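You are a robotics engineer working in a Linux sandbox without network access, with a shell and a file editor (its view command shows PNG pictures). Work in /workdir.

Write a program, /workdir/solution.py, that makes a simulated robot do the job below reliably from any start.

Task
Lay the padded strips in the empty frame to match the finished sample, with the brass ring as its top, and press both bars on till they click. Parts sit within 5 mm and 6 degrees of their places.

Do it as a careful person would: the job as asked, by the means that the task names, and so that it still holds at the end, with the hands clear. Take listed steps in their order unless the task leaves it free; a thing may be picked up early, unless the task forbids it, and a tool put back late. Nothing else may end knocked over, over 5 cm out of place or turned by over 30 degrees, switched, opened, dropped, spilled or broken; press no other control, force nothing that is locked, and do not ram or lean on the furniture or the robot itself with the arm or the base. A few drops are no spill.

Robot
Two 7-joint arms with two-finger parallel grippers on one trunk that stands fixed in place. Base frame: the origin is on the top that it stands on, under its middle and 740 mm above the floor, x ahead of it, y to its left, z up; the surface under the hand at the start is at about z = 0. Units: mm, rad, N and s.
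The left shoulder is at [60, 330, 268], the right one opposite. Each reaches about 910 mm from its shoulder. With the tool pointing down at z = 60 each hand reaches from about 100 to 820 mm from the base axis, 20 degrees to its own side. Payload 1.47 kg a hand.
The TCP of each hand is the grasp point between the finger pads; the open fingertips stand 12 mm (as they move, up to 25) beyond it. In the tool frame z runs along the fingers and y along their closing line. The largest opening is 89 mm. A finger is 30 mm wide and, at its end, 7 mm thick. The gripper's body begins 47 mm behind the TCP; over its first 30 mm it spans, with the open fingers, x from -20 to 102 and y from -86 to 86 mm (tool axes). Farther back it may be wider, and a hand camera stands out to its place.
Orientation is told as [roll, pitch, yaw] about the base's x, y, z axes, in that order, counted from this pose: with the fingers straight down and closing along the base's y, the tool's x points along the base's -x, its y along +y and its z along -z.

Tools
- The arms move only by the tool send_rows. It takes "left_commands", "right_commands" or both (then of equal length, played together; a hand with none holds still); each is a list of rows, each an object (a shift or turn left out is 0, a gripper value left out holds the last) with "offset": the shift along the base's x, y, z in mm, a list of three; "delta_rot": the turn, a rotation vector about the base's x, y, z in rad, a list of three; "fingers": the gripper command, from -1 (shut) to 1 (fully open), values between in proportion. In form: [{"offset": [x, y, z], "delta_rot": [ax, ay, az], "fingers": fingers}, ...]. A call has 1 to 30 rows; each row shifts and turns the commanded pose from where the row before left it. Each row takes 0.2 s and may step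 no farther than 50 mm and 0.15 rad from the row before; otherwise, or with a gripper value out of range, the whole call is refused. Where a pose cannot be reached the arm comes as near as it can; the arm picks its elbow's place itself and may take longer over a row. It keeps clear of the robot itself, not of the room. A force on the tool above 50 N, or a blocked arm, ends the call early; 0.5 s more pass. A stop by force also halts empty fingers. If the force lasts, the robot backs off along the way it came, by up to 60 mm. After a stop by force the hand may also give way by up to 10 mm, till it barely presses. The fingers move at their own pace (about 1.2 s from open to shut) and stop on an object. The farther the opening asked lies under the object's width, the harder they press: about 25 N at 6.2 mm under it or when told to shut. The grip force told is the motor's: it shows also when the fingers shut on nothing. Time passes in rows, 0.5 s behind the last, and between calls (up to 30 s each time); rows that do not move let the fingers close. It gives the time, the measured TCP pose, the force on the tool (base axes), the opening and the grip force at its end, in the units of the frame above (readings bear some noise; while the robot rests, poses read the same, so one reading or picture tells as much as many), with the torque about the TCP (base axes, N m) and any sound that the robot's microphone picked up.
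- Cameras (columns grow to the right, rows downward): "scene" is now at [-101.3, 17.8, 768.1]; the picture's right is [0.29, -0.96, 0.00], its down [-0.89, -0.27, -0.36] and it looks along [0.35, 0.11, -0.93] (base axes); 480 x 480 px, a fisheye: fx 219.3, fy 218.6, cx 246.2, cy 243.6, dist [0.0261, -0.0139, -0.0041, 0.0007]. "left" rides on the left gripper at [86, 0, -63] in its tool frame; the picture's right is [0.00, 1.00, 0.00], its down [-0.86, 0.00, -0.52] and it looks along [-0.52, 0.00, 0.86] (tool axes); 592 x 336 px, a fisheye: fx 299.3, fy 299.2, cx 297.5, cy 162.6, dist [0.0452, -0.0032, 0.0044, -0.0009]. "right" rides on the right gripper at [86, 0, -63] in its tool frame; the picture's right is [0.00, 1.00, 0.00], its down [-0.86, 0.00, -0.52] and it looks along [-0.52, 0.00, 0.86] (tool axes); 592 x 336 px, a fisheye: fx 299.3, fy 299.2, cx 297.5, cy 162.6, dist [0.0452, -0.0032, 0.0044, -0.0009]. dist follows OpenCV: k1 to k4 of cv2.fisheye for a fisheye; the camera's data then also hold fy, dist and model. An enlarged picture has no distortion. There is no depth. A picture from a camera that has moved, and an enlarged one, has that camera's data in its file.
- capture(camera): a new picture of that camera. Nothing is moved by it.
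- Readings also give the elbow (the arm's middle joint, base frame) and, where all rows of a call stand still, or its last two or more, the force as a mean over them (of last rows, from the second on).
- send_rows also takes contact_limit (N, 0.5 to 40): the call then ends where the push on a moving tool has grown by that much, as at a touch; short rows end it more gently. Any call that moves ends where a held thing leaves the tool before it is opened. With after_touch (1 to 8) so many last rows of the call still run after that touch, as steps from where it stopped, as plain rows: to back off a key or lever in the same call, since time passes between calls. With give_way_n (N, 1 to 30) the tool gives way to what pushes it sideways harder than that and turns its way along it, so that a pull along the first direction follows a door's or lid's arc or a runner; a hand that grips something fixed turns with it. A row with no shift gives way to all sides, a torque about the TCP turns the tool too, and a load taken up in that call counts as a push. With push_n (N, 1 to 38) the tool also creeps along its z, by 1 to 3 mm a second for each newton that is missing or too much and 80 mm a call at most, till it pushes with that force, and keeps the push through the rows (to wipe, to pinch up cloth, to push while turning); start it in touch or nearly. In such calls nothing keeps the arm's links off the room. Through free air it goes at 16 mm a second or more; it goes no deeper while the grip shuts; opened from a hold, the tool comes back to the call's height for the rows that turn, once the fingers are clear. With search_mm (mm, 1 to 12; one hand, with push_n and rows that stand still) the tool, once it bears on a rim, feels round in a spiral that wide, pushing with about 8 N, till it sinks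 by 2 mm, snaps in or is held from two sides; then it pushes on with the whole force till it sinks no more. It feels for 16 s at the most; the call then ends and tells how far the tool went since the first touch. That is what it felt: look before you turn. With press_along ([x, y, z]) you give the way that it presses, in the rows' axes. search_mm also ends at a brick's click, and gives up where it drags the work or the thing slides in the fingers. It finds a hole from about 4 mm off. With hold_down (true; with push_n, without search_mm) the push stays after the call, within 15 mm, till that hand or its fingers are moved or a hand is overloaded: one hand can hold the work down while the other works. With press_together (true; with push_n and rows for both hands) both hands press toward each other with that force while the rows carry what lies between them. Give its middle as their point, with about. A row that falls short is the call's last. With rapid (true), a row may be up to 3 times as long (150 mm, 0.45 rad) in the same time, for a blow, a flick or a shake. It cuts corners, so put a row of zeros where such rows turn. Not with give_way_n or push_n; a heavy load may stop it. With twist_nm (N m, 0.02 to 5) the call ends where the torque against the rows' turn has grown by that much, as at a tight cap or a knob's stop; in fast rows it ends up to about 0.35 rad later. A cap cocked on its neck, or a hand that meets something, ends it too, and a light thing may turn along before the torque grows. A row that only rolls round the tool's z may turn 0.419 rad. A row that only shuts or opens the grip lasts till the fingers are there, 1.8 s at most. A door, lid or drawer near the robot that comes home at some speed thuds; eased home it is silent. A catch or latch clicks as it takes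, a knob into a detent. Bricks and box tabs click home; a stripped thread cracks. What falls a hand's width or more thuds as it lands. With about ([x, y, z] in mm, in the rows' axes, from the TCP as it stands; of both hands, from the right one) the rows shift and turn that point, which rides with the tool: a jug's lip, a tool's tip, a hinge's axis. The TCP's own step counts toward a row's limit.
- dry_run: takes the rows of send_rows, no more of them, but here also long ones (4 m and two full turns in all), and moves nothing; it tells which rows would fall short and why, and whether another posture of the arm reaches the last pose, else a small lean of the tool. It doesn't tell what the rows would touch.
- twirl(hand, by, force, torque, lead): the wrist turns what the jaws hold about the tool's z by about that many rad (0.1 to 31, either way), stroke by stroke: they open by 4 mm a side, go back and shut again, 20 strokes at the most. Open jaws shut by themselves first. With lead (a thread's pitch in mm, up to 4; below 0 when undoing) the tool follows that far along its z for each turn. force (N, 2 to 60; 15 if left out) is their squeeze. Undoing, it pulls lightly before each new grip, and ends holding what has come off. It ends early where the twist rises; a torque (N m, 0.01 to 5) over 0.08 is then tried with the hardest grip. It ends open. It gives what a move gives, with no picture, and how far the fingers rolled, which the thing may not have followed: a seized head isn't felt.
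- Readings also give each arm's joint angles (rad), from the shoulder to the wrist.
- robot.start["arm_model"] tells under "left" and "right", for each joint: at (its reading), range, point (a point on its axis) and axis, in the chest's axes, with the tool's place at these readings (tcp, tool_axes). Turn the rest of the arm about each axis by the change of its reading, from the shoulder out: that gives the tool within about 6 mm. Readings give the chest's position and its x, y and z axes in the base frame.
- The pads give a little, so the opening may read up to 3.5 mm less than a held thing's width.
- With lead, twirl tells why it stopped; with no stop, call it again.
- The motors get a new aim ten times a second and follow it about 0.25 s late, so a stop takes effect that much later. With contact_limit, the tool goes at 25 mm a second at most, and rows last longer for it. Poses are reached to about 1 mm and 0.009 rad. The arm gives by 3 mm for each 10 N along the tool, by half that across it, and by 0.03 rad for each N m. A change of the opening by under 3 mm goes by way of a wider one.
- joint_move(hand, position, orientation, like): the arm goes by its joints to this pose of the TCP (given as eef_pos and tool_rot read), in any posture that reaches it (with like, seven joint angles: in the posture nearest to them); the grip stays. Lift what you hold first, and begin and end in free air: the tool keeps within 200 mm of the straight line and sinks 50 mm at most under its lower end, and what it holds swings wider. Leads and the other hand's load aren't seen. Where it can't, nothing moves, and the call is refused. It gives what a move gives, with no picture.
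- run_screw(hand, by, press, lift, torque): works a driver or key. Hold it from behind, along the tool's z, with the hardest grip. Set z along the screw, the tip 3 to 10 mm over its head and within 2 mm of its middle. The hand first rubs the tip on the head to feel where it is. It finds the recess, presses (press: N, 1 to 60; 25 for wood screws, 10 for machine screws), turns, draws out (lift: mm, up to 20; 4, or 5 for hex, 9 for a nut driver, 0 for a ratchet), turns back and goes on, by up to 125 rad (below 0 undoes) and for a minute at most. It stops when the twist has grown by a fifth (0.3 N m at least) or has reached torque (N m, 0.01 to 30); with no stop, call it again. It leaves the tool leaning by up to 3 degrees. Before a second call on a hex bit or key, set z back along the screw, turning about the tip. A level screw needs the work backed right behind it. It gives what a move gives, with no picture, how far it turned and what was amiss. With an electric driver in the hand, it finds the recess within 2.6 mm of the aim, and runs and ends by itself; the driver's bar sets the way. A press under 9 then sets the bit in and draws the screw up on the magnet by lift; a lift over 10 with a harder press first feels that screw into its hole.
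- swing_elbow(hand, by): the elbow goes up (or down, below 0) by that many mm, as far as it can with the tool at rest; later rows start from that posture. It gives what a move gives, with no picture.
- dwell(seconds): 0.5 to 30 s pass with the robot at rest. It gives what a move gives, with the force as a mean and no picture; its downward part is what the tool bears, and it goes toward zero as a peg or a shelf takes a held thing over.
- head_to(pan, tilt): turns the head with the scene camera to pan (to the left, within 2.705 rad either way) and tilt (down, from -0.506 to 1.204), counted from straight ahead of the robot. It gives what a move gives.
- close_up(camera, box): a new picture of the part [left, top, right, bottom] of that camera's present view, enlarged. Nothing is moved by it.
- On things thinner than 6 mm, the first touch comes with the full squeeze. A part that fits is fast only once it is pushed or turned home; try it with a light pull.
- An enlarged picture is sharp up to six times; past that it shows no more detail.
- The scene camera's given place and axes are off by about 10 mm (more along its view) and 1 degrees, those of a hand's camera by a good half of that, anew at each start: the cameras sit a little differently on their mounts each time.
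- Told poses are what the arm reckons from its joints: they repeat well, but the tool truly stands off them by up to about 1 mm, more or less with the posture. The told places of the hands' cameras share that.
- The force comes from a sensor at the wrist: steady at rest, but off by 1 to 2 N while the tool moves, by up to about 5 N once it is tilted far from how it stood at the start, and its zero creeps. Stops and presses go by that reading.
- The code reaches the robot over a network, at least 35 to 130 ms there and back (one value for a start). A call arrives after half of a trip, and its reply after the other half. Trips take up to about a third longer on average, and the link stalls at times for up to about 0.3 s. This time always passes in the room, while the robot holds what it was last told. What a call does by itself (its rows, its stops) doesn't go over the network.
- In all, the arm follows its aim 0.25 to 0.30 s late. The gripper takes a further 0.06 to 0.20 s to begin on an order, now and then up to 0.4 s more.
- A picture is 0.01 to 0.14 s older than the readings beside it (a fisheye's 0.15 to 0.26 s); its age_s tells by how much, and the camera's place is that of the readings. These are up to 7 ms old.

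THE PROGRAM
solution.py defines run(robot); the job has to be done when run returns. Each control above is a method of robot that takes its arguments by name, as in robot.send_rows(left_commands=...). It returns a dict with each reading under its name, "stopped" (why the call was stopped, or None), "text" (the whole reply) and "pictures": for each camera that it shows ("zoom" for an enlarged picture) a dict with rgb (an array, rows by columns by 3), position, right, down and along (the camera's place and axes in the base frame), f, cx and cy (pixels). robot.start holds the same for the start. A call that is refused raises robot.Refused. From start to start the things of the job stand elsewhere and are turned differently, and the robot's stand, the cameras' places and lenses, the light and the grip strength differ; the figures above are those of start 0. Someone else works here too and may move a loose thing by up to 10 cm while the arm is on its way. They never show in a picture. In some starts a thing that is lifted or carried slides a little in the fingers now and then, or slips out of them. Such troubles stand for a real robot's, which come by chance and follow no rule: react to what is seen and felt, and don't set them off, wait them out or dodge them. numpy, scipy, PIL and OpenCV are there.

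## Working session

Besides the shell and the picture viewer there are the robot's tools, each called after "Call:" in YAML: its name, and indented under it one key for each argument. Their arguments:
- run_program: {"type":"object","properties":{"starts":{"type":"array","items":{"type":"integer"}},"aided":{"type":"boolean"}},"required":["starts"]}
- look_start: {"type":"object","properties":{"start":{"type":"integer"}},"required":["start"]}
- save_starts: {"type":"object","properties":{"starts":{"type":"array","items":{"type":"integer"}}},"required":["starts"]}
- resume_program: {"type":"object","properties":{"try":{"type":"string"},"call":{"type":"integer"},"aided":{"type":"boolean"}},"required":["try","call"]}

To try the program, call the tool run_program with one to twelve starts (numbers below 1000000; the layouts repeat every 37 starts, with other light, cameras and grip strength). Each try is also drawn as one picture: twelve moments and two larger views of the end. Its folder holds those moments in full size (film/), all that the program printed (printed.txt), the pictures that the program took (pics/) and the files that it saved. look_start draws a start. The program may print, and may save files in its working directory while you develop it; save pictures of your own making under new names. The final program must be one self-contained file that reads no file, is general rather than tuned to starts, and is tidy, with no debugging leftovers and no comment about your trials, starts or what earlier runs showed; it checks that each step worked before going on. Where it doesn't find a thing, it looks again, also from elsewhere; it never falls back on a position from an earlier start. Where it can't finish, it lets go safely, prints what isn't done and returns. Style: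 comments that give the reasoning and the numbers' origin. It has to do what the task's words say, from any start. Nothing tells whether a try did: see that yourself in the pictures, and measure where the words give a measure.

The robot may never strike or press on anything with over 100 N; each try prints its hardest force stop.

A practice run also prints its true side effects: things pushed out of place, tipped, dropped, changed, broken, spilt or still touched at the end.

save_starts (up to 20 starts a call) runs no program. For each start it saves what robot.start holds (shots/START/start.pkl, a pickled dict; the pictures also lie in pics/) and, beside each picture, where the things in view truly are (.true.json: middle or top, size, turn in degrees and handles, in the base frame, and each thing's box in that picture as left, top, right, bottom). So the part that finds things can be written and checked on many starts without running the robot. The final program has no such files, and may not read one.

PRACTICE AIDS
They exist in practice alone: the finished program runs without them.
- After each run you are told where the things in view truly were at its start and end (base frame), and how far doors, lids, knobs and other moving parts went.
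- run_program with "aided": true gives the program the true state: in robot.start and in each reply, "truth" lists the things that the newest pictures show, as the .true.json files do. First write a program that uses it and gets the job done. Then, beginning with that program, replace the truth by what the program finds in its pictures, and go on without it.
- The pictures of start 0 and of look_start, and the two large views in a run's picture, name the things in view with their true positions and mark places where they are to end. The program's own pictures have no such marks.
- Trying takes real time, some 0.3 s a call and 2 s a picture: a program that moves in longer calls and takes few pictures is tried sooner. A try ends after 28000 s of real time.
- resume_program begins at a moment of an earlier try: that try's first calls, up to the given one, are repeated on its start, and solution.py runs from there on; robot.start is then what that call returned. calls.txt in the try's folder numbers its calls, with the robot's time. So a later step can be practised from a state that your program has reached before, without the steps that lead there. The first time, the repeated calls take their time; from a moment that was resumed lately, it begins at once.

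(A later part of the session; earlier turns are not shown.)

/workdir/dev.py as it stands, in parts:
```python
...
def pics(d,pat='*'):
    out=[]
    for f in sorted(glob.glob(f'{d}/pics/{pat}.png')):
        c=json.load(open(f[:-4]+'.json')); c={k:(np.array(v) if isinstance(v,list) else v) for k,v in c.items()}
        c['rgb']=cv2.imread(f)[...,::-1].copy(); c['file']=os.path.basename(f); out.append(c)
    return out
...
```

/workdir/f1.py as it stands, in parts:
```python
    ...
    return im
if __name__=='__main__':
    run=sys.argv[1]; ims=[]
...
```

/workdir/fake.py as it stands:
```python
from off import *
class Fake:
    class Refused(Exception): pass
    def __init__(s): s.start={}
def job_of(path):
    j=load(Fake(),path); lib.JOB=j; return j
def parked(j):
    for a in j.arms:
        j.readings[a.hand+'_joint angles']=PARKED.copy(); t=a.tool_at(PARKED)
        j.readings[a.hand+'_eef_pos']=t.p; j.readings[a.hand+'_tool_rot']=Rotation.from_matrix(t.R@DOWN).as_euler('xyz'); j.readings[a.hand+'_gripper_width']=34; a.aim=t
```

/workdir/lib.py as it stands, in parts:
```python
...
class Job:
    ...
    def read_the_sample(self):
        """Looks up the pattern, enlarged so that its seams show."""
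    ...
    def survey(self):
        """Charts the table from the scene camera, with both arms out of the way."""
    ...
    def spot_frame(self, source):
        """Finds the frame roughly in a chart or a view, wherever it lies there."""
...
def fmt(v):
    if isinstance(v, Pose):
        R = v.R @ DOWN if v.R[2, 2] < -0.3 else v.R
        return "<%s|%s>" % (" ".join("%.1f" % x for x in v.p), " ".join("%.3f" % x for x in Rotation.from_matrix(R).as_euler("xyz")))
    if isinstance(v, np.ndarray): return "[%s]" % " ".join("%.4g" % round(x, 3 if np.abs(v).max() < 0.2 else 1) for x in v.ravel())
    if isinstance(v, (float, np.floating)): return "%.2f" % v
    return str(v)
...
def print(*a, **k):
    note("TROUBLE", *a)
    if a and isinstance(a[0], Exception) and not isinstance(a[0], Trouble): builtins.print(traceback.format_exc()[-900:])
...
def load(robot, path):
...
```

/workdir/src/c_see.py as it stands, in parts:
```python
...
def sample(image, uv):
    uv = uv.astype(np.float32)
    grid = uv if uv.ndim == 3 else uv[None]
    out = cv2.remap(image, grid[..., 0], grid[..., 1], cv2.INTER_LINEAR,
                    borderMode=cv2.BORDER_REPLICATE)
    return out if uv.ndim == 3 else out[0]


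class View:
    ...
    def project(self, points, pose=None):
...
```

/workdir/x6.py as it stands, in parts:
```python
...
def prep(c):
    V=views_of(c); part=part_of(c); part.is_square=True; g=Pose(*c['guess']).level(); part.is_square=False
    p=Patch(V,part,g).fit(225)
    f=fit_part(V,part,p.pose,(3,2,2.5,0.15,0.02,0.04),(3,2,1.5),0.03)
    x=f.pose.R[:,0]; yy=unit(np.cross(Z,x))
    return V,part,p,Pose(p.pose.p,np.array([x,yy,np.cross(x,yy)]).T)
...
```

Call:
run_program:
  starts: [111,113,117,120,123,126,129,133,137,138,140,143]

```text
start 111: the program ran to its end; ended at 1028 s after 704 calls; force stops 0; side effects: none; picture: runs/042_start111/film.png
truly, at the start (base frame, mm): patchwork frame middle [355.0, 225.0, 11.0], turned -91.0 degrees; long padded strip middle [592.0, 559.0, 9.0], turned -131.0 degrees; short padded strip middle [260.0, 447.0, 17.0], turned 169.0 degrees; short padded strip middle [293.0, 633.0, 17.0], turned -11.0 degrees; short padded strip middle [165.0, 275.0, 9.0], turned 120.0 degrees; long padded strip middle [167.0, 506.0, 9.0], turned -94.0 degrees; short padded strip middle [195.0, 377.0, 12.0], turned -145.0 degrees; short padded strip middle [380.0, 433.0, 17.0], turned 99.0 degrees; long padded strip middle [298.0, 553.0, 17.0], turned -39.0 degrees; short padded strip middle [437.0, 552.0, 17.0], turned -90.0 degrees; padded square middle [437.0, 428.0, 17.0], turned -90.0 degrees; short padded strip middle [149.0, -28.0, 13.0], turned -5.0 degrees; long padded strip middle [68.0, 164.0, 9.0], turned 141.0 degrees; long padded strip middle [293.0, -8.0, 17.0], turned -90.0 degrees; short padded strip middle [422.0, -57.0, 17.0], turned -13.0 degrees; long padded strip middle [397.0, -161.0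, 17.0], turned -4.0 degrees
truly, at the end (base frame, mm): patchwork frame middle [355.0, 225.0, 11.0], turned -91.0 degrees; long padded strip middle [425.0, 224.0, 15.0], turned -91.0 degrees; short padded strip middle [337.0, 158.0, 15.0], turned 179.0 degrees; short padded strip middle [329.0, 270.0, 15.0], turned 179.0 degrees; long padded strip middle [253.0, 215.0, 15.0], turned 89.0 degrees; short padded strip middle [328.0, 249.0, 15.0], turned 180.0 degrees; short padded strip middle [329.0, 289.0, 15.0], turned 179.0 degrees; long padded strip middle [292.0, 214.0, 15.0], turned -91.0 degrees; short padded strip middle [337.0, 138.0, 15.0], turned 179.0 degrees; padded square middle [338.0, 223.0, 15.0], turned -90.0 degrees; short padded strip middle [330.0, 310.0, 15.0], turned -1.0 degrees; long padded strip middle [312.0, 213.0, 15.0], turned 90.0 degrees; long padded strip middle [404.0, 223.0, 15.0], turned -91.0 degrees; short padded strip middle [338.0, 177.0, 15.0], turned -1.0 degrees; long padded strip middle [272.0, 215.0, 15.0], turned -91.0 degrees; long padded strip middle [384.0, 223.0, 15.0], turned 89.0 degrees

start 113: the program ran to its end; ended at 1044 s after 728 calls; force stops 0; side effects: none; picture: runs/042_start113/film.png
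truly, at the start (base frame, mm): patchwork frame middle [367.0, -170.0, 11.0], turned -90.0 degrees; long padded strip middle [245.0, 152.0, 17.0], turned -90.0 degrees; short padded strip middle [156.0, -108.0, 9.0], turned 170.0 degrees; short padded strip middle [289.0, 236.0, 17.0], turned 103.0 degrees; short padded strip middle [452.0, -44.0, 10.0], turned 6.0 degrees; long padded strip middle [341.0, 162.0, 17.0], turned -90.0 degrees; short padded strip middle [122.0, 160.0, 9.0], turned 49.0 degrees; short padded strip middle [433.0, 273.0, 15.0], turned 171.0 degrees; long padded strip middle [622.0, 66.0, 9.0], turned 65.0 degrees; short padded strip middle [437.0, 152.0, 17.0], turned -90.0 degrees; padded square middle [138.0, -6.0, 9.0], turned 18.0 degrees; short padded strip middle [226.0, -424.0, 17.0], turned 173.0 degrees; long padded strip middle [400.0, -577.0, 17.0], turned 103.0 degrees; long padded strip middle [60.0, -513.0, 9.0], turned -62.0 degrees; short padded strip middle [542.0, -456.0, 14.0], turned -180.0 degrees; long padded strip middle [352.0, -378.0, 17.0], turned -93.0 degrees
truly, at the end (base frame, mm): patchwork frame middle [366.0, -171.0, 11.0], turned -90.0 degrees; long padded strip middle [436.0, -171.0, 15.0], turned -90.0 degrees; short padded strip middle [349.0, -198.0, 15.0], turned 180.0 degrees; short padded strip middle [350.0, -237.0, 15.0], turned 0.0 degrees; short padded strip middle [340.0, -125.0, 15.0], turned 0.0 degrees; long padded strip middle [264.0, -181.0, 15.0], turned -90.0 degrees; short padded strip middle [339.0, -146.0, 15.0], turned 0.0 degrees; short padded strip middle [340.0, -105.0, 15.0], turned 0.0 degrees; long padded strip middle [303.0, -181.0, 15.0], turned 90.0 degrees; short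 padded strip middle [349.0, -257.0, 15.0], turned 180.0 degrees; padded square middle [349.0, -173.0, 15.0], turned 0.0 degrees; short padded strip middle [340.0, -85.0, 15.0], turned 0.0 degrees; long padded strip middle [323.0, -181.0, 15.0], turned 90.0 degrees; long padded strip middle [416.0, -171.0, 15.0], turned -90.0 degrees; short padded strip middle [350.0, -218.0, 15.0], turned 180.0 degrees; long padded strip middle [284.0, -181.0, 15.0], turned -90.0 degrees

start 117: the program ran to its end; ended at 1024 s after 708 calls; force stops 0; side effects: none; picture: runs/042_start117/film.png
truly, at the start (base frame, mm): patchwork frame middle [382.0, -170.0, 11.0], turned -90.0 degrees; long padded strip middle [157.0, 125.0, 14.0], turned -1.0 degrees; short padded strip middle [260.0, 227.0, 17.0], turned -179.0 degrees; short padded strip middle [138.0, 176.0, 9.0], turned -177.0 degrees; short padded strip middle [150.0, 47.0, 9.0], turned -155.0 degrees; long padded strip middle [347.0, 172.0, 17.0], turned -91.0 degrees; short padded strip middle [177.0, -219.0, 9.0], turned -25.0 degrees; short padded strip middle [409.0, 203.0, 17.0], turned 116.0 degrees; long padded strip middle [121.0, -78.0, 9.0], turned 171.0 degrees; short padded strip middle [302.0, 135.0, 17.0], turned 88.0 degrees; padded square middle [415.0, 27.0, 17.0], turned -8.0 degrees; short padded strip middle [241.0, -660.0, 14.0], turned 80.0 degrees; long padded strip middle [180.0, -396.0, 9.0], turned 128.0 degrees; long padded strip middle [527.0, -463.0, 14.0], turned -76.0 degrees; short padded strip middle [448.0, -657.0, 9.0], turned 140.0 degrees; long padded strip middle [272.0, -372.0, 17.0], turned 101.0 degrees
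truly, at the end (base frame, mm): patchwork frame middle [382.0, -171.0, 11.0], turned -89.0 degrees; long padded strip middle [452.0, -170.0, 15.0], turned -89.0 degrees; short padded strip middle [366.0, -198.0, 15.0], turned 180.0 degrees; short padded strip middle [366.0, -238.0, 15.0], turned 1.0 degrees; short padded strip middle [355.0, -126.0, 15.0], turned -179.0 degrees; long padded strip middle [280.0, -182.0, 15.0], turned -89.0 degrees; short padded strip middle [354.0, -146.0, 15.0], turned 0.0 degrees; short padded strip middle [354.0, -106.0, 15.0], turned -179.0 degrees; long padded strip middle [319.0, -183.0, 15.0], turned 91.0 degrees; short padded strip middle [366.0, -257.0, 15.0], turned 1.0 degrees; padded square middle [366.0, -172.0, 15.0], turned 1.0 degrees; short padded strip middle [355.0, -85.0, 15.0], turned -179.0 degrees; long padded strip middle [339.0, -182.0, 15.0], turned 91.0 degrees; long padded strip middle [431.0, -171.0, 15.0], turned -89.0 degrees; short padded strip middle [366.0, -218.0, 15.0], turned -179.0 degrees; long padded strip middle [299.0, -182.0, 15.0], turned 91.0 degrees

start 120: the program ran to its end; ended at 917 s after 641 calls; force stops 0; side effects: none; picture: runs/042_start120/film.png
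truly, at the start (base frame, mm): patchwork frame middle [347.0, -171.0, 11.0], turned -94.0 degrees; long padded strip middle [245.0, 152.0, 17.0], turned -90.0 degrees; short padded strip middle [96.0, -167.0, 9.0], turned -113.0 degrees; short padded strip middle [397.0, 11.0, 17.0], turned -31.0 degrees; short padded strip middle [621.0, 97.0, 9.0], turned 150.0 degrees; long padded strip middle [325.0, 147.0, 17.0], turned 106.0 degrees; short padded strip middle [562.0, -9.0, 9.0], turned 82.0 degrees; short padded strip middle [389.0, 182.0, 17.0], turned -90.0 degrees; long padded strip middle [122.0, 50.0, 9.0], turned -106.0 degrees; short padded strip middle [437.0, 152.0, 17.0], turned -90.0 degrees; padded square middle [630.0, 174.0, 9.0], turned 8.0 degrees; short padded strip middle [248.0, -437.0, 17.0], turned -89.0 degrees; long padded strip middle [156.0, -443.0, 9.0], turned -12.0 degrees; long padded strip middle [131.0, -562.0, 9.0], turned 101.0 degrees; short padded strip middle [579.0, -386.0, 9.0], turned 77.0 degrees; long padded strip middle [303.0, -666.0, 14.0], turned 109.0 degrees
truly, at the end (base frame, mm): patchwork frame middle [347.0, -172.0, 11.0], turned -94.0 degrees; long padded strip middle [417.0, -177.0, 15.0], turned -95.0 degrees; short padded strip middle [329.0, -198.0, 15.0], turned 176.0 degrees; short padded strip middle [326.0, -237.0, 15.0], turned -4.0 degrees; short padded strip middle [324.0, -124.0, 15.0], turned 176.0 degrees; long padded strip middle [244.0, -175.0, 15.0], turned 86.0 degrees; short padded strip middle [323.0, -145.0, 15.0], turned -4.0 degrees; short padded strip middle [326.0, -105.0, 15.0], turned 176.0 degrees; long padded strip middle [284.0, -178.0, 15.0], turned -94.0 degrees;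 short padded strip middle [324.0, -257.0, 15.0], turned 176.0 degrees; padded square middle [331.0, -172.0, 15.0], turned -4.0 degrees; short padded strip middle [327.0, -85.0, 15.0], turned -4.0 degrees; long padded strip middle [304.0, -180.0, 15.0], turned 86.0 degrees; long padded strip middle [397.0, -176.0, 15.0], turned -94.0 degrees; short padded strip middle [328.0, -218.0, 15.0], turned 176.0 degrees; long padded strip middle [264.0, -176.0, 15.0], turned -94.0 degrees

start 123: the program ran to its end; ended at 46 s after 72 calls; force stops 0; side effects: none; picture: runs/042_start123/film.png
truly, at the start (base frame, mm): patchwork frame middle [365.0, 228.0, 11.0], turned -91.0 degrees; long padded strip middle [245.0, 552.0, 17.0], turned -90.0 degrees; short padded strip middle [188.0, 316.0, 9.0], turned 137.0 degrees; short padded strip middle [293.0, 582.0, 17.0], turned -90.0 degrees; short padded strip middle [174.0, 508.0, 9.0], turned -27.0 degrees; long padded strip middle [341.0, 562.0, 17.0], turned -90.0 degrees; short padded strip middle [367.0, 393.0, 17.0], turned 176.0 degrees; short padded strip middle [379.0, 543.0, 17.0], turned 90.0 degrees; long padded strip middle [169.0, 588.0, 9.0], turned 32.0 degrees; short padded strip middle [437.0, 552.0, 17.0], turned -90.0 degrees; padded square middle [429.0, 394.0, 17.0], turned 153.0 degrees; short padded strip middle [135.0, 152.0, 9.0], turned 146.0 degrees; long padded strip middle [116.0, 31.0, 9.0], turned -124.0 degrees; long padded strip middle [418.0, -251.0, 9.0], turned -162.0 degrees; short padded strip middle [379.0, -90.0, 17.0], turned 153.0 degrees; long padded strip middle [134.0, -88.0, 9.0], turned 125.0 degrees
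truly, at the end (base frame, mm): patchwork frame middle [365.0, 228.0, 11.0], turned -91.0 degrees; long padded strip middle [245.0, 552.0, 17.0], turned -90.0 degrees; short padded strip middle [188.0, 316.0, 9.0], turned 137.0 degrees; short padded strip middle [293.0, 582.0, 17.0], turned -90.0 degrees; short padded strip middle [174.0, 508.0, 9.0], turned -27.0 degrees; long padded strip middle [341.0, 562.0, 17.0], turned -90.0 degrees; short padded strip middle [367.0, 393.0, 17.0], turned 176.0 degrees; short padded strip middle [379.0, 543.0, 17.0], turned 90.0 degrees; long padded strip middle [169.0, 588.0, 9.0], turned 32.0 degrees; short padded strip middle [437.0, 552.0, 17.0], turned -90.0 degrees; padded square middle [429.0, 394.0, 17.0], turned 153.0 degrees; short padded strip middle [135.0, 152.0, 9.0], turned 146.0 degrees; long padded strip middle [116.0, 31.0, 9.0], turned -124.0 degrees; long padded strip middle [418.0, -251.0, 9.0], turned -162.0 degrees; short padded strip middle [379.0, -90.0, 17.0], turned 153.0 degrees; long padded strip middle [134.0, -88.0, 9.0], turned 125.0 degrees

start 126: the program ran to its end; ended at 948 s after 660 calls; force stops 0; side effects: none; picture: runs/042_start126/film.png
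truly, at the start (base frame, mm): patchwork frame middle [366.0, 180.0, 11.0], turned -90.0 degrees; long padded strip middle [234.0, 506.0, 17.0], turned -90.0 degrees; short padded strip middle [170.0, 270.0, 9.0], turned -120.0 degrees; short padded strip middle [282.0, 536.0, 17.0], turned -90.0 degrees; short padded strip middle [664.0, 437.0, 9.0], turned -14.0 degrees; long padded strip middle [155.0, 425.0, 9.0], turned 79.0 degrees; short padded strip middle [231.0, 664.0, 9.0], turned -136.0 degrees; short padded strip middle [378.0, 536.0, 17.0], turned -90.0 degrees; long padded strip middle [382.0, 352.0, 17.0], turned 9.0 degrees; short padded strip middle [426.0, 506.0, 17.0], turned -90.0 degrees; padded square middle [157.0, 176.0, 9.0], turned 63.0 degrees; short padded strip middle [189.0, -202.0, 14.0], turned -30.0 degrees; long padded strip middle [147.0, 72.0, 9.0], turned -118.0 degrees; long padded strip middle [385.0, -64.0, 17.0], turned -91.0 degrees; short padded strip middle [353.0, -208.0, 17.0], turned 122.0 degrees; long padded strip middle [254.0, -72.0, 17.0], turned -71.0 degrees
truly, at the end (base frame, mm): patchwork frame middle [341.0, 194.0, 11.0], turned -91.0 degrees; long padded strip middle [410.0, 193.0, 15.0], turned -91.0 degrees; short padded strip middle [323.0, 127.0, 15.0], turned 180.0 degrees; short padded strip middle [315.0, 239.0, 15.0], turned -1.0 degrees; long padded strip middle [238.0, 184.0, 15.0], turned 89.0 degrees; short padded strip middle [314.0, 219.0, 15.0], turned 179.0 degrees; short padded strip middle [315.0, 259.0, 15.0], turned 179.0 degrees; long padded strip middle [278.0, 183.0, 15.0], turned -91.0 degrees; short padded strip middle [323.0, 107.0, 15.0], turned 179.0 degrees; padded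 square middle [324.0, 193.0, 15.0], turned -1.0 degrees; short padded strip middle [315.0, 280.0, 15.0], turned 0.0 degrees; long padded strip middle [298.0, 183.0, 15.0], turned -91.0 degrees; long padded strip middle [390.0, 193.0, 15.0], turned -91.0 degrees; short padded strip middle [324.0, 147.0, 15.0], turned 179.0 degrees; long padded strip middle [258.0, 183.0, 15.0], turned -91.0 degrees; long padded strip middle [370.0, 192.0, 15.0], turned -91.0 degrees

start 129: the program ran to its end; ended at 1066 s after 701 calls; force stops 0; side effects: none; picture: runs/042_start129/film.png
truly, at the start (base frame, mm): patchwork frame middle [361.0, -265.0, 11.0], turned -88.0 degrees; long padded strip middle [296.0, 106.0, 17.0], turned -93.0 degrees; short padded strip middle [297.0, -113.0, 17.0], turned 65.0 degrees; short padded strip middle [592.0, 28.0, 9.0], turned -55.0 degrees; short padded strip middle [587.0, -108.0, 9.0], turned -168.0 degrees; long padded strip middle [236.0, -32.0, 17.0], turned -98.0 degrees; short padded strip middle [125.0, -142.0, 9.0], turned -31.0 degrees; short padded strip middle [371.0, 164.0, 17.0], turned -95.0 degrees; long padded strip middle [158.0, 20.0, 9.0], turned -129.0 degrees; short padded strip middle [437.0, 52.0, 17.0], turned -90.0 degrees; padded square middle [369.0, -24.0, 17.0], turned -57.0 degrees; short padded strip middle [191.0, -547.0, 15.0], turned 145.0 degrees; long padded strip middle [395.0, -686.0, 17.0], turned -42.0 degrees; long padded strip middle [178.0, -331.0, 9.0], turned -76.0 degrees; short padded strip middle [135.0, -653.0, 9.0], turned -30.0 degrees; long padded strip middle [391.0, -519.0, 17.0], turned -91.0 degrees
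truly, at the end (base frame, mm): patchwork frame middle [356.0, -293.0, 11.0], turned -87.0 degrees; long padded strip middle [426.0, -290.0, 15.0], turned -88.0 degrees; short padded strip middle [341.0, -321.0, 15.0], turned 3.0 degrees; short padded strip middle [343.0, -361.0, 15.0], turned -177.0 degrees; short padded strip middle [327.0, -249.0, 15.0], turned -177.0 degrees; long padded strip middle [254.0, -308.0, 15.0], turned 93.0 degrees; short padded strip middle [329.0, -269.0, 15.0], turned 3.0 degrees; short padded strip middle [326.0, -229.0, 15.0], turned -177.0 degrees; long padded strip middle [294.0, -307.0, 15.0], turned -87.0 degrees; short padded strip middle [344.0, -381.0, 15.0], turned -177.0 degrees; padded square middle [339.0, -295.0, 15.0], turned -87.0 degrees; short padded strip middle [326.0, -208.0, 15.0], turned -178.0 degrees; long padded strip middle [314.0, -306.0, 15.0], turned 93.0 degrees; long padded strip middle [406.0, -292.0, 15.0], turned 93.0 degrees; short padded strip middle [342.0, -341.0, 15.0], turned -178.0 degrees; long padded strip middle [274.0, -308.0, 15.0], turned 93.0 degrees

start 133: the program ran to its end; ended at 951 s after 662 calls; force stops 0; side effects: none; picture: runs/042_start133/film.png
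truly, at the start (base frame, mm): patchwork frame middle [359.0, -170.0, 11.0], turned -87.0 degrees; long padded strip middle [245.0, 152.0, 17.0], turned -90.0 degrees; short padded strip middle [314.0, 74.0, 17.0], turned 66.0 degrees; short padded strip middle [321.0, 169.0, 17.0], turned -120.0 degrees; short padded strip middle [140.0, -73.0, 9.0], turned -40.0 degrees; long padded strip middle [139.0, 127.0, 9.0], turned 44.0 degrees; short padded strip middle [300.0, 3.0, 17.0], turned -25.0 degrees; short padded strip middle [389.0, 182.0, 17.0], turned -90.0 degrees; long padded strip middle [559.0, 26.0, 9.0], turned -116.0 degrees; short padded strip middle [437.0, 152.0, 17.0], turned -90.0 degrees; padded square middle [654.0, 81.0, 9.0], turned -62.0 degrees; short padded strip middle [165.0, -433.0, 15.0], turned 3.0 degrees; long padded strip middle [263.0, -365.0, 17.0], turned 32.0 degrees; long padded strip middle [360.0, -604.0, 17.0], turned 76.0 degrees; short padded strip middle [370.0, -334.0, 17.0], turned 2.0 degrees; long padded strip middle [167.0, -205.0, 9.0], turned 86.0 degrees
truly, at the end (base frame, mm): patchwork frame middle [329.0, -169.0, 11.0], turned -87.0 degrees; long padded strip middle [399.0, -165.0, 15.0], turned -87.0 degrees; short padded strip middle [313.0, -198.0, 15.0], turned 3.0 degrees; short padded strip middle [317.0, -237.0, 15.0], turned -177.0 degrees; short padded strip middle [299.0, -126.0, 15.0], turned 3.0 degrees; long padded strip middle [227.0, -186.0, 15.0], turned 93.0 degrees; short padded strip middle [300.0, -147.0, 15.0], turned 3.0 degrees; short padded strip middle [299.0, -106.0, 15.0], turned 4.0 degrees; long padded strip middle [266.0, -184.0, 15.0], turned -87.0 degrees; short padded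 strip middle [317.0, -257.0, 15.0], turned -177.0 degrees; padded square middle [311.0, -172.0, 15.0], turned 3.0 degrees; short padded strip middle [298.0, -85.0, 15.0], turned -177.0 degrees; long padded strip middle [286.0, -183.0, 15.0], turned 93.0 degrees; long padded strip middle [379.0, -167.0, 15.0], turned 93.0 degrees; short padded strip middle [314.0, -218.0, 15.0], turned 3.0 degrees; long padded strip middle [247.0, -185.0, 15.0], turned 93.0 degrees

start 137: the program ran to its end; ended at 913 s after 636 calls; force stops 0; side effects: none; picture: runs/042_start137/film.png
truly, at the start (base frame, mm): patchwork frame middle [367.0, 130.0, 11.0], turned -90.0 degrees; long padded strip middle [211.0, 471.0, 9.0], turned 98.0 degrees; short padded strip middle [85.0, 418.0, 9.0], turned -55.0 degrees; short padded strip middle [328.0, 347.0, 17.0], turned 83.0 degrees; short padded strip middle [184.0, 227.0, 9.0], turned -129.0 degrees; long padded strip middle [372.0, 475.0, 17.0], turned -91.0 degrees; short padded strip middle [196.0, 93.0, 9.0], turned -149.0 degrees; short padded strip middle [447.0, 568.0, 17.0], turned 112.0 degrees; long padded strip middle [447.0, 471.0, 17.0], turned 177.0 degrees; short padded strip middle [655.0, 364.0, 9.0], turned 68.0 degrees; padded square middle [513.0, 281.0, 16.0], turned 73.0 degrees; short padded strip middle [273.0, -91.0, 17.0], turned 96.0 degrees; long padded strip middle [133.0, -167.0, 9.0], turned -172.0 degrees; long padded strip middle [530.0, -158.0, 15.0], turned -74.0 degrees; short padded strip middle [323.0, -381.0, 9.0], turned 119.0 degrees; long padded strip middle [345.0, -95.0, 17.0], turned -87.0 degrees
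truly, at the end (base frame, mm): patchwork frame middle [366.0, 129.0, 11.0], turned -90.0 degrees; long padded strip middle [437.0, 130.0, 15.0], turned 90.0 degrees; short padded strip middle [349.0, 62.0, 15.0], turned 0.0 degrees; short padded strip middle [340.0, 175.0, 15.0], turned -180.0 degrees; long padded strip middle [264.0, 118.0, 15.0], turned -90.0 degrees; short padded strip middle [339.0, 154.0, 15.0], turned -180.0 degrees; short padded strip middle [339.0, 195.0, 15.0], turned 0.0 degrees; long padded strip middle [303.0, 118.0, 15.0], turned 90.0 degrees; short padded strip middle [351.0, 43.0, 15.0], turned 0.0 degrees; padded square middle [349.0, 128.0, 15.0], turned 179.0 degrees; short padded strip middle [340.0, 215.0, 15.0], turned -180.0 degrees; long padded strip middle [323.0, 118.0, 15.0], turned -89.0 degrees; long padded strip middle [416.0, 130.0, 15.0], turned -90.0 degrees; short padded strip middle [350.0, 82.0, 15.0], turned -180.0 degrees; long padded strip middle [283.0, 118.0, 15.0], turned -90.0 degrees; long padded strip middle [396.0, 129.0, 15.0], turned -90.0 degrees

start 138: the program ran to its end; ended at 971 s after 703 calls; force stops 0; side effects: none; picture: runs/042_start138/film.png
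truly, at the start (base frame, mm): patchwork frame middle [378.0, -277.0, 11.0], turned -94.0 degrees; long padded strip middle [245.0, 52.0, 17.0], turned -90.0 degrees; short padded strip middle [124.0, 67.0, 9.0], turned -55.0 degrees; short padded strip middle [293.0, 82.0, 17.0], turned -90.0 degrees; short padded strip middle [592.0, -116.0, 9.0], turned -165.0 degrees; long padded strip middle [349.0, 157.0, 17.0], turned 88.0 degrees; short padded strip middle [181.0, -314.0, 9.0], turned 11.0 degrees; short padded strip middle [389.0, 82.0, 17.0], turned -90.0 degrees; long padded strip middle [460.0, 114.0, 17.0], turned -85.0 degrees; short padded strip middle [97.0, -129.0, 9.0], turned 23.0 degrees; padded square middle [465.0, -76.0, 17.0], turned 1.0 degrees; short padded strip middle [175.0, -559.0, 14.0], turned 163.0 degrees; long padded strip middle [268.0, -688.0, 17.0], turned 57.0 degrees; long padded strip middle [293.0, -508.0, 17.0], turned -90.0 degrees; short padded strip middle [150.0, -661.0, 9.0], turned -91.0 degrees; long padded strip middle [424.0, -574.0, 17.0], turned 89.0 degrees
truly, at the end (base frame, mm): patchwork frame middle [358.0, -255.0, 11.0], turned -94.0 degrees; long padded strip middle [429.0, -260.0, 15.0], turned -94.0 degrees; short padded strip middle [341.0, -280.0, 15.0], turned -4.0 degrees; short padded strip middle [337.0, -321.0, 15.0], turned 176.0 degrees; short padded strip middle [336.0, -208.0, 15.0], turned -4.0 degrees; long padded strip middle [256.0, -258.0, 15.0], turned 86.0 degrees; short padded strip middle [335.0, -228.0, 15.0], turned -4.0 degrees; short padded strip middle [337.0, -188.0, 15.0], turned -5.0 degrees; long padded strip middle [295.0, -261.0, 15.0], turned -94.0 degrees; short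 padded strip middle [336.0, -340.0, 15.0], turned 176.0 degrees; padded square middle [342.0, -255.0, 15.0], turned -4.0 degrees; short padded strip middle [339.0, -167.0, 15.0], turned -4.0 degrees; long padded strip middle [316.0, -264.0, 15.0], turned 85.0 degrees; long padded strip middle [407.0, -260.0, 15.0], turned -94.0 degrees; short padded strip middle [338.0, -301.0, 15.0], turned -4.0 degrees; long padded strip middle [275.0, -260.0, 15.0], turned -94.0 degrees

start 140: the program ran to its end; ended at 910 s after 644 calls; force stops 0; side effects: none; picture: runs/042_start140/film.png
truly, at the start (base frame, mm): patchwork frame middle [359.0, -155.0, 11.0], turned -90.0 degrees; long padded strip middle [245.0, 152.0, 17.0], turned -90.0 degrees; short padded strip middle [189.0, -56.0, 9.0], turned -174.0 degrees; short padded strip middle [255.0, 311.0, 9.0], turned -15.0 degrees; short padded strip middle [150.0, 25.0, 9.0], turned -13.0 degrees; long padded strip middle [341.0, 162.0, 17.0], turned -90.0 degrees; short padded strip middle [175.0, 109.0, 9.0], turned -140.0 degrees; short padded strip middle [426.0, 132.0, 17.0], turned 72.0 degrees; long padded strip middle [110.0, 160.0, 9.0], turned 98.0 degrees; short padded strip middle [615.0, 60.0, 9.0], turned 98.0 degrees; padded square middle [559.0, -33.0, 9.0], turned 76.0 degrees; short padded strip middle [93.0, -532.0, 9.0], turned -154.0 degrees; long padded strip middle [445.0, -553.0, 17.0], turned -9.0 degrees; long padded strip middle [235.0, -411.0, 17.0], turned 39.0 degrees; short padded strip middle [388.0, -337.0, 17.0], turned -12.0 degrees; long padded strip middle [533.0, -489.0, 14.0], turned 74.0 degrees
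truly, at the end (base frame, mm): patchwork frame middle [359.0, -155.0, 11.0], turned -90.0 degrees; long padded strip middle [429.0, -155.0, 15.0], turned -90.0 degrees; short padded strip middle [342.0, -183.0, 15.0], turned -180.0 degrees; short padded strip middle [343.0, -222.0, 15.0], turned 0.0 degrees; short padded strip middle [334.0, -110.0, 15.0], turned 0.0 degrees; long padded strip middle [257.0, -166.0, 15.0], turned -90.0 degrees; short padded strip middle [333.0, -130.0, 15.0], turned 180.0 degrees; short padded strip middle [333.0, -90.0, 15.0], turned 1.0 degrees; long padded strip middle [297.0, -166.0, 15.0], turned 90.0 degrees; short padded strip middle [343.0, -242.0, 15.0], turned 0.0 degrees; padded square middle [343.0, -157.0, 15.0], turned 1.0 degrees; short padded strip middle [333.0, -69.0, 15.0], turned 0.0 degrees; long padded strip middle [317.0, -167.0, 15.0], turned 90.0 degrees; long padded strip middle [409.0, -155.0, 15.0], turned 90.0 degrees; short padded strip middle [343.0, -202.0, 15.0], turned 0.0 degrees; long padded strip middle [277.0, -166.0, 15.0], turned 90.0 degrees

start 143: the program ran to its end; ended at 1181 s after 805 calls; force stops 0; side effects: none; picture: runs/042_start143/film.png
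truly, at the start (base frame, mm): patchwork frame middle [382.0, 234.0, 11.0], turned -89.0 degrees; long padded strip middle [246.0, 562.0, 17.0], turned -93.0 degrees; short padded strip middle [174.0, 476.0, 9.0], turned 123.0 degrees; short padded strip middle [295.0, 589.0, 17.0], turned -93.0 degrees; short padded strip middle [362.0, 711.0, 9.0], turned -13.0 degrees; long padded strip middle [342.0, 566.0, 17.0], turned -93.0 degrees; short padded strip middle [645.0, 471.0, 9.0], turned -30.0 degrees; long padded strip middle [198.0, 271.0, 9.0], turned 89.0 degrees; short padded strip middle [419.0, 456.0, 17.0], turned -76.0 degrees; padded square middle [269.0, 400.0, 17.0], turned -118.0 degrees; short padded strip middle [245.0, -18.0, 17.0], turned -90.0 degrees; long padded strip middle [482.0, -21.0, 17.0], turned -75.0 degrees; long padded strip middle [148.0, -69.0, 9.0], turned -92.0 degrees; short padded strip middle [56.0, -187.0, 9.0], turned 98.0 degrees; long padded strip middle [321.0, -165.0, 17.0], turned -173.0 degrees; long padded strip middle [172.0, 147.0, 9.0], turned 69.0 degrees
truly, at the end (base frame, mm): patchwork frame middle [382.0, 233.0, 11.0], turned -89.0 degrees; long padded strip middle [452.0, 234.0, 15.0], turned 91.0 degrees; short padded strip middle [367.0, 166.0, 15.0], turned -179.0 degrees; short padded strip middle [355.0, 278.0, 15.0], turned 1.0 degrees; long padded strip middle [281.0, 220.0, 15.0], turned 91.0 degrees; short padded strip middle [356.0, 257.0, 15.0], turned 2.0 degrees; short padded strip middle [355.0, 298.0, 15.0], turned -179.0 degrees; long padded strip middle [320.0, 221.0, 15.0], turned 91.0 degrees; short padded strip middle [368.0, 146.0, 15.0], turned -179.0 degrees; padded square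 middle [366.0, 231.0, 15.0], turned -90.0 degrees; short padded strip middle [355.0, 319.0, 15.0], turned 1.0 degrees; long padded strip middle [340.0, 221.0, 15.0], turned -89.0 degrees; long padded strip middle [432.0, 234.0, 15.0], turned -89.0 degrees; short padded strip middle [367.0, 185.0, 15.0], turned -179.0 degrees; long padded strip middle [300.0, 220.0, 15.0], turned -89.0 degrees; long padded strip middle [412.0, 233.0, 15.0], turned 92.0 degrees
```

```bash
cd /workdir; for s in 111 113 117 120 123 126 129 133 137 138 140 143; do echo "== $s"; grep -E "TROUBLE|END|push " runs/042_start$s/printed.txt | sed 's/ piece of / /; s/the //g' | cut -c1-140 | head -14; done
```

```text
== 111
 784 #539 TROUBLE what was taken for teal 172 mm is teal piece of 192 mm
1028 #704 END real=1360.71
== 113
 250 #181 TROUBLE right arm was stopped: stopped (right hand): held thing left tool; commanded pose is now measured one
 260 #189 TROUBLE views of cream 92 mm don't agree
 269 #196 TROUBLE cream 92 mm isn't where it seemed to be
 457 #329 TROUBLE left arm was stopped: stopped (left hand): held thing left tool; commanded pose is now measured one
 598 #427 TROUBLE fingers shut to 17.9 mm on orange 92 mm
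1044 #728 END real=1335.86
== 117
 143 #106 TROUBLE fingers shut to 0.0 mm on white 152 mm
 856 #594 TROUBLE teal 192 mm doesn't lie flat in its place: its top is off by 3.9 mm
 879 #608 TROUBLE fingers shut to 18.9 mm on teal 192 mm
 896 #618 TROUBLE fingers didn't get down beside teal 192 mm
1024 #708 END real=1275.44
== 120
   0 #1 TROUBLE joint_move was refused: it found no way there; nothing moved
 133 #102 TROUBLE fingers didn't get down beside white 152 mm
 191 #141 TROUBLE what was taken for pink 132 mm is pink piece of 112 mm
 917 #641 END real=1188.67
== 123
  21 #24 TROUBLE right hand's views of frame don't agree
  21 #40 TROUBLE right hand's views of frame don't agree
  21 #56 TROUBLE right hand's views of frame don't agree
  21 #72 TROUBLE right hand's views of frame don't agree
  21 #72 END white 172 mm white piece of 152 mm pink piece of 132 mm pink piece of 112 mm cream piece of 92 mm cream piece of 72 mm yellow p
== 126
 948 #660 END real=1275.38
== 129
 325 #230 TROUBLE left arm finds no free way
 325 #230 TROUBLE left arm finds no free way
 325 #230 TROUBLE left arm finds no free way
 370 #238 TROUBLE left arm finds no free way
 416 #248 TROUBLE cream 72 mm isn't where it seemed to be
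 712 #452 TROUBLE fingers didn't get down beside orange 92 mm
1066 #701 END real=1399.92
== 133
 951 #662 END real=1220.73
== 137
 913 #636 END real=1230.52
== 138
 723 #519 TROUBLE right arm was stopped: stopped (right hand): held thing left tool; commanded pose is now measured one
 731 #526 TROUBLE blue 132 mm isn't where it seemed to be
 971 #703 END real=1319.03
== 140
 910 #644 END real=1199.91
== 143
 170 #127 TROUBLE views of pink 132 mm don't agree
 491 #348 TROUBLE red 32 mm slipped out of fingers
 493 #350 TROUBLE left arm was stopped: stopped (left hand): held thing left tool; commanded pose is now measured one
 611 #430 TROUBLE fingers shut to 18.0 mm on green 72 mm
 908 #631 TROUBLE teal 192 mm met something 18.8 mm too high
 930 #647 TROUBLE fingers shut to 9.2 mm on teal 192 mm
1181 #805 END real=1470.94
```

View /workdir/runs/042_start123/film.png

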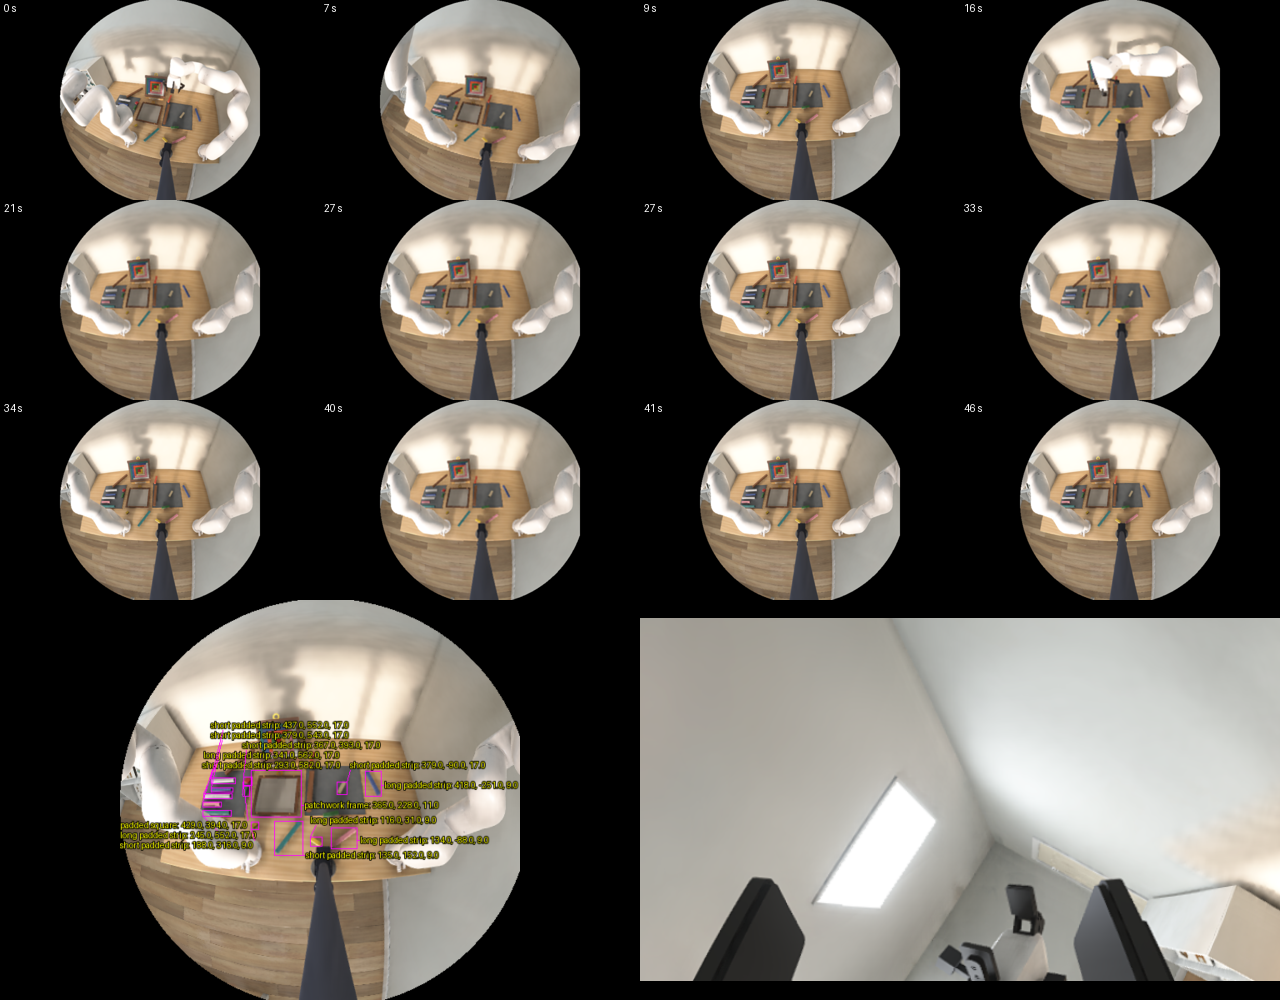

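```bash
cd /workdir && head -30 runs/042_start123/calls.txt | tr '\n' ';'; echo; ls runs/042_start123/pics/*.png | head -16 | xargs -n1 basename | tr '\n' ' '; cat off.py | head -40; grep -n "find_walls" *.py | grep -v "lib.py\|solution" | head
```

```text
1 3.5 s joint_move;2 6.9 s joint_move;3 8.1 s head_to;4 9.1 s dwell;5 9.2 s capture;6 9.3 s close_up;7 9.5 s close_up;8 9.6 s close_up;9 9.7 s close_up;10 12.9 s joint_move;11 16.0 s joint_move;12 17.0 s dwell;13 17.1 s capture;14 18.7 s joint_move;15 21.1 s joint_move;16 21.2 s close_up;17 21.2 s close_up;18 21.3 s close_up;19 22.4 s close_up;20 22.5 s close_up;21 22.6 s close_up;22 23.6 s close_up;23 23.7 s close_up;24 23.7 s close_up;25 25.8 s head_to;26 26.9 s dwell;27 26.9 s capture;28 27.1 s close_up;29 27.2 s close_up;30 27.3 s close_up;
000_left.png 000_right.png 000_scene.png 006_scene.png 007_zoom.png 008_zoom.png 009_zoom.png 010_zoom.png 015_right.png 019_zoom.png 020_zoom.png 021_zoom.png 022_zoom.png 023_zoom.png 024_zoom.png 025_zoom.png from lib import *
from dev import *
import lib
CAM=Pose((86,0,-63),np.array([[0,1,0],[-0.857,0,-0.515],[-0.515,0,0.857]]).T)
def hv(run,n,w,st=None):
    st=st or pickle.load(open(f'{run}/prep.pkl','rb'))
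    p=pics(run,'%03d_*'%n)[0]; h=0 if 'left' in p['file'] else 1
    v=View(p,st['arms'][h][0]); tool=v.told@CAM.inv(); y,tip=w/2,fingertip(w)
    for s, (x, thick, back) in itertools.product((1, -1), ((16, 9, -1), (16, 19, 16),(18, 30, 36), (20, 45, 52))):
        v.block_box(tool, (-x, s * (y - 0.5), -45), (x, s * (y + thick), tip - back))
    v.tool=tool
    return v
def draw(v,part,pose,like=False,size=400):
    P,A,I,O=silhouette(part,pose.inv()(v.pose.p)); L=own_colours(v,part,pose)
    m=Edges(v,L,pose,P,A,I,max(2,1.5*v.pixels_per_mm(pose.p)))
    im=v.rgb.astype(np.uint8) if not like else np.dstack([L*255]*3).astype(np.uint8)
    uv=v.project(pose(O)); lo=np.maximum(uv.min(0)-20,0).astype(int); hi=np.minimum(uv.max(0)+20,im.shape[1::-1]).astype(int)
    if (hi-lo).min()<5: return np.zeros((10,10,3),np.uint8)
    k=size/(hi-lo).max(); im=cv2.resize(im[lo[1]:hi[1],lo[0]:hi[0]],None,fx=k,fy=k,interpolation=cv2.INTER_CUBIC)
    f=lambda u:tuple(((u-lo+0.5)*k).astype(int).tolist())
    for u in v.project(pose(P)): cv2.circle(im,f(u),1,(255,0,0),-1)
    for u in m.found: cv2.circle(im,f(u),1,(0,255,0),-1)
    return im
print=builtins.print
t22.py:18:        ch=j.chart; W=ch.find_walls()
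t_chart.py:22:    fr,sure=ch.find_frame(); W=ch.find_walls()
```

```bash
cd /workdir && cat > k1.py <<'EOF'
# replay the survey of a run offline
from fake import *
import sys
def replay(run, nums=None):
    P=[p for p in pics('runs/'+run) if not os.path.basename(p['file']).startswith('000')]
    st=pickle.load(open('runs/042_start111/prep.pkl','rb'))['start']
    class R(Fake):
        def __init__(s): s.start=st; s.P=iter(P)
        def head_to(s,**k): pass
        dwell=head_to
        def capture(s,camera): return dict(pictures={camera:next(s.P)})
        def close_up(s,**k): return dict(pictures={'zoom':next(s.P)})
    j=Job(R()); lib.JOB=j; parked(j); j.read_the_sample(); j.survey(); return j
if __name__=='__main__':
    j=replay(sys.argv[1])
    for f in j.furniture: print(fmt(f[0]),np.round(f[1]),np.round(f[2]))
    print(j.spot_frame(j.chart),fmt(j.frame))
    ch=j.chart
    rgb=np.zeros(ch.points.shape,np.float32)
    for i,v in enumerate(ch.views):
        m=(ch.source==i)&ch.seen; rgb[m]=sample(v.rgb,v.project(ch.points))[m]
    im=np.vstack([rgb[::-1,::-1],np.dstack([ch.like['table'][::-1,::-1]*255]*3)]).astype(np.uint8)
    cv2.imwrite('v/a.png',cv2.resize(im,None,fx=1.5,fy=1.5)[...,::-1])
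    for v in ch.views:
        log=np.log(cv2.GaussianBlur(v.rgb,(0,0),0.8)+6); c=np.stack([log[...,0]-log[...,1],log[...,2]-log[...,1],log[...,1]],-1)
        print((c-v.colour)[0,0].round(3), v.rgb.shape)
EOF
OMP_NUM_THREADS=1 python3 k1.py 042_start123
```

```text
<0.0 0.0 0.0|0.000 0.000 0.000> [  728. -3000. -1000.] [3000. 3000. 3000.]
<0.0 0.0 0.0|0.000 0.000 0.000> [-3000. -3000. -1000.] [3000. -470. 3000.]
<0.0 0.0 0.0|0.000 0.000 0.000> [  250.   215. -1000.] [3000. 3000. 3000.]
<583.4 234.6 141.0|1.122 0.003 -1.531> [-118 -125 -200] [118 145   8]
<583.4 234.6 0.0|0.000 0.000 -1.531> [-105  -75    0] [105 150  35]
True <342.5 237.5 0.0|0.000 0.000 -1.571>
[ 0.179 -0.253  4.781] (480, 480, 3)
[ 0.221 -0.328  4.86 ] (480, 480, 3)
[ 0.224 -0.334  4.83 ] (480, 480, 3)
```

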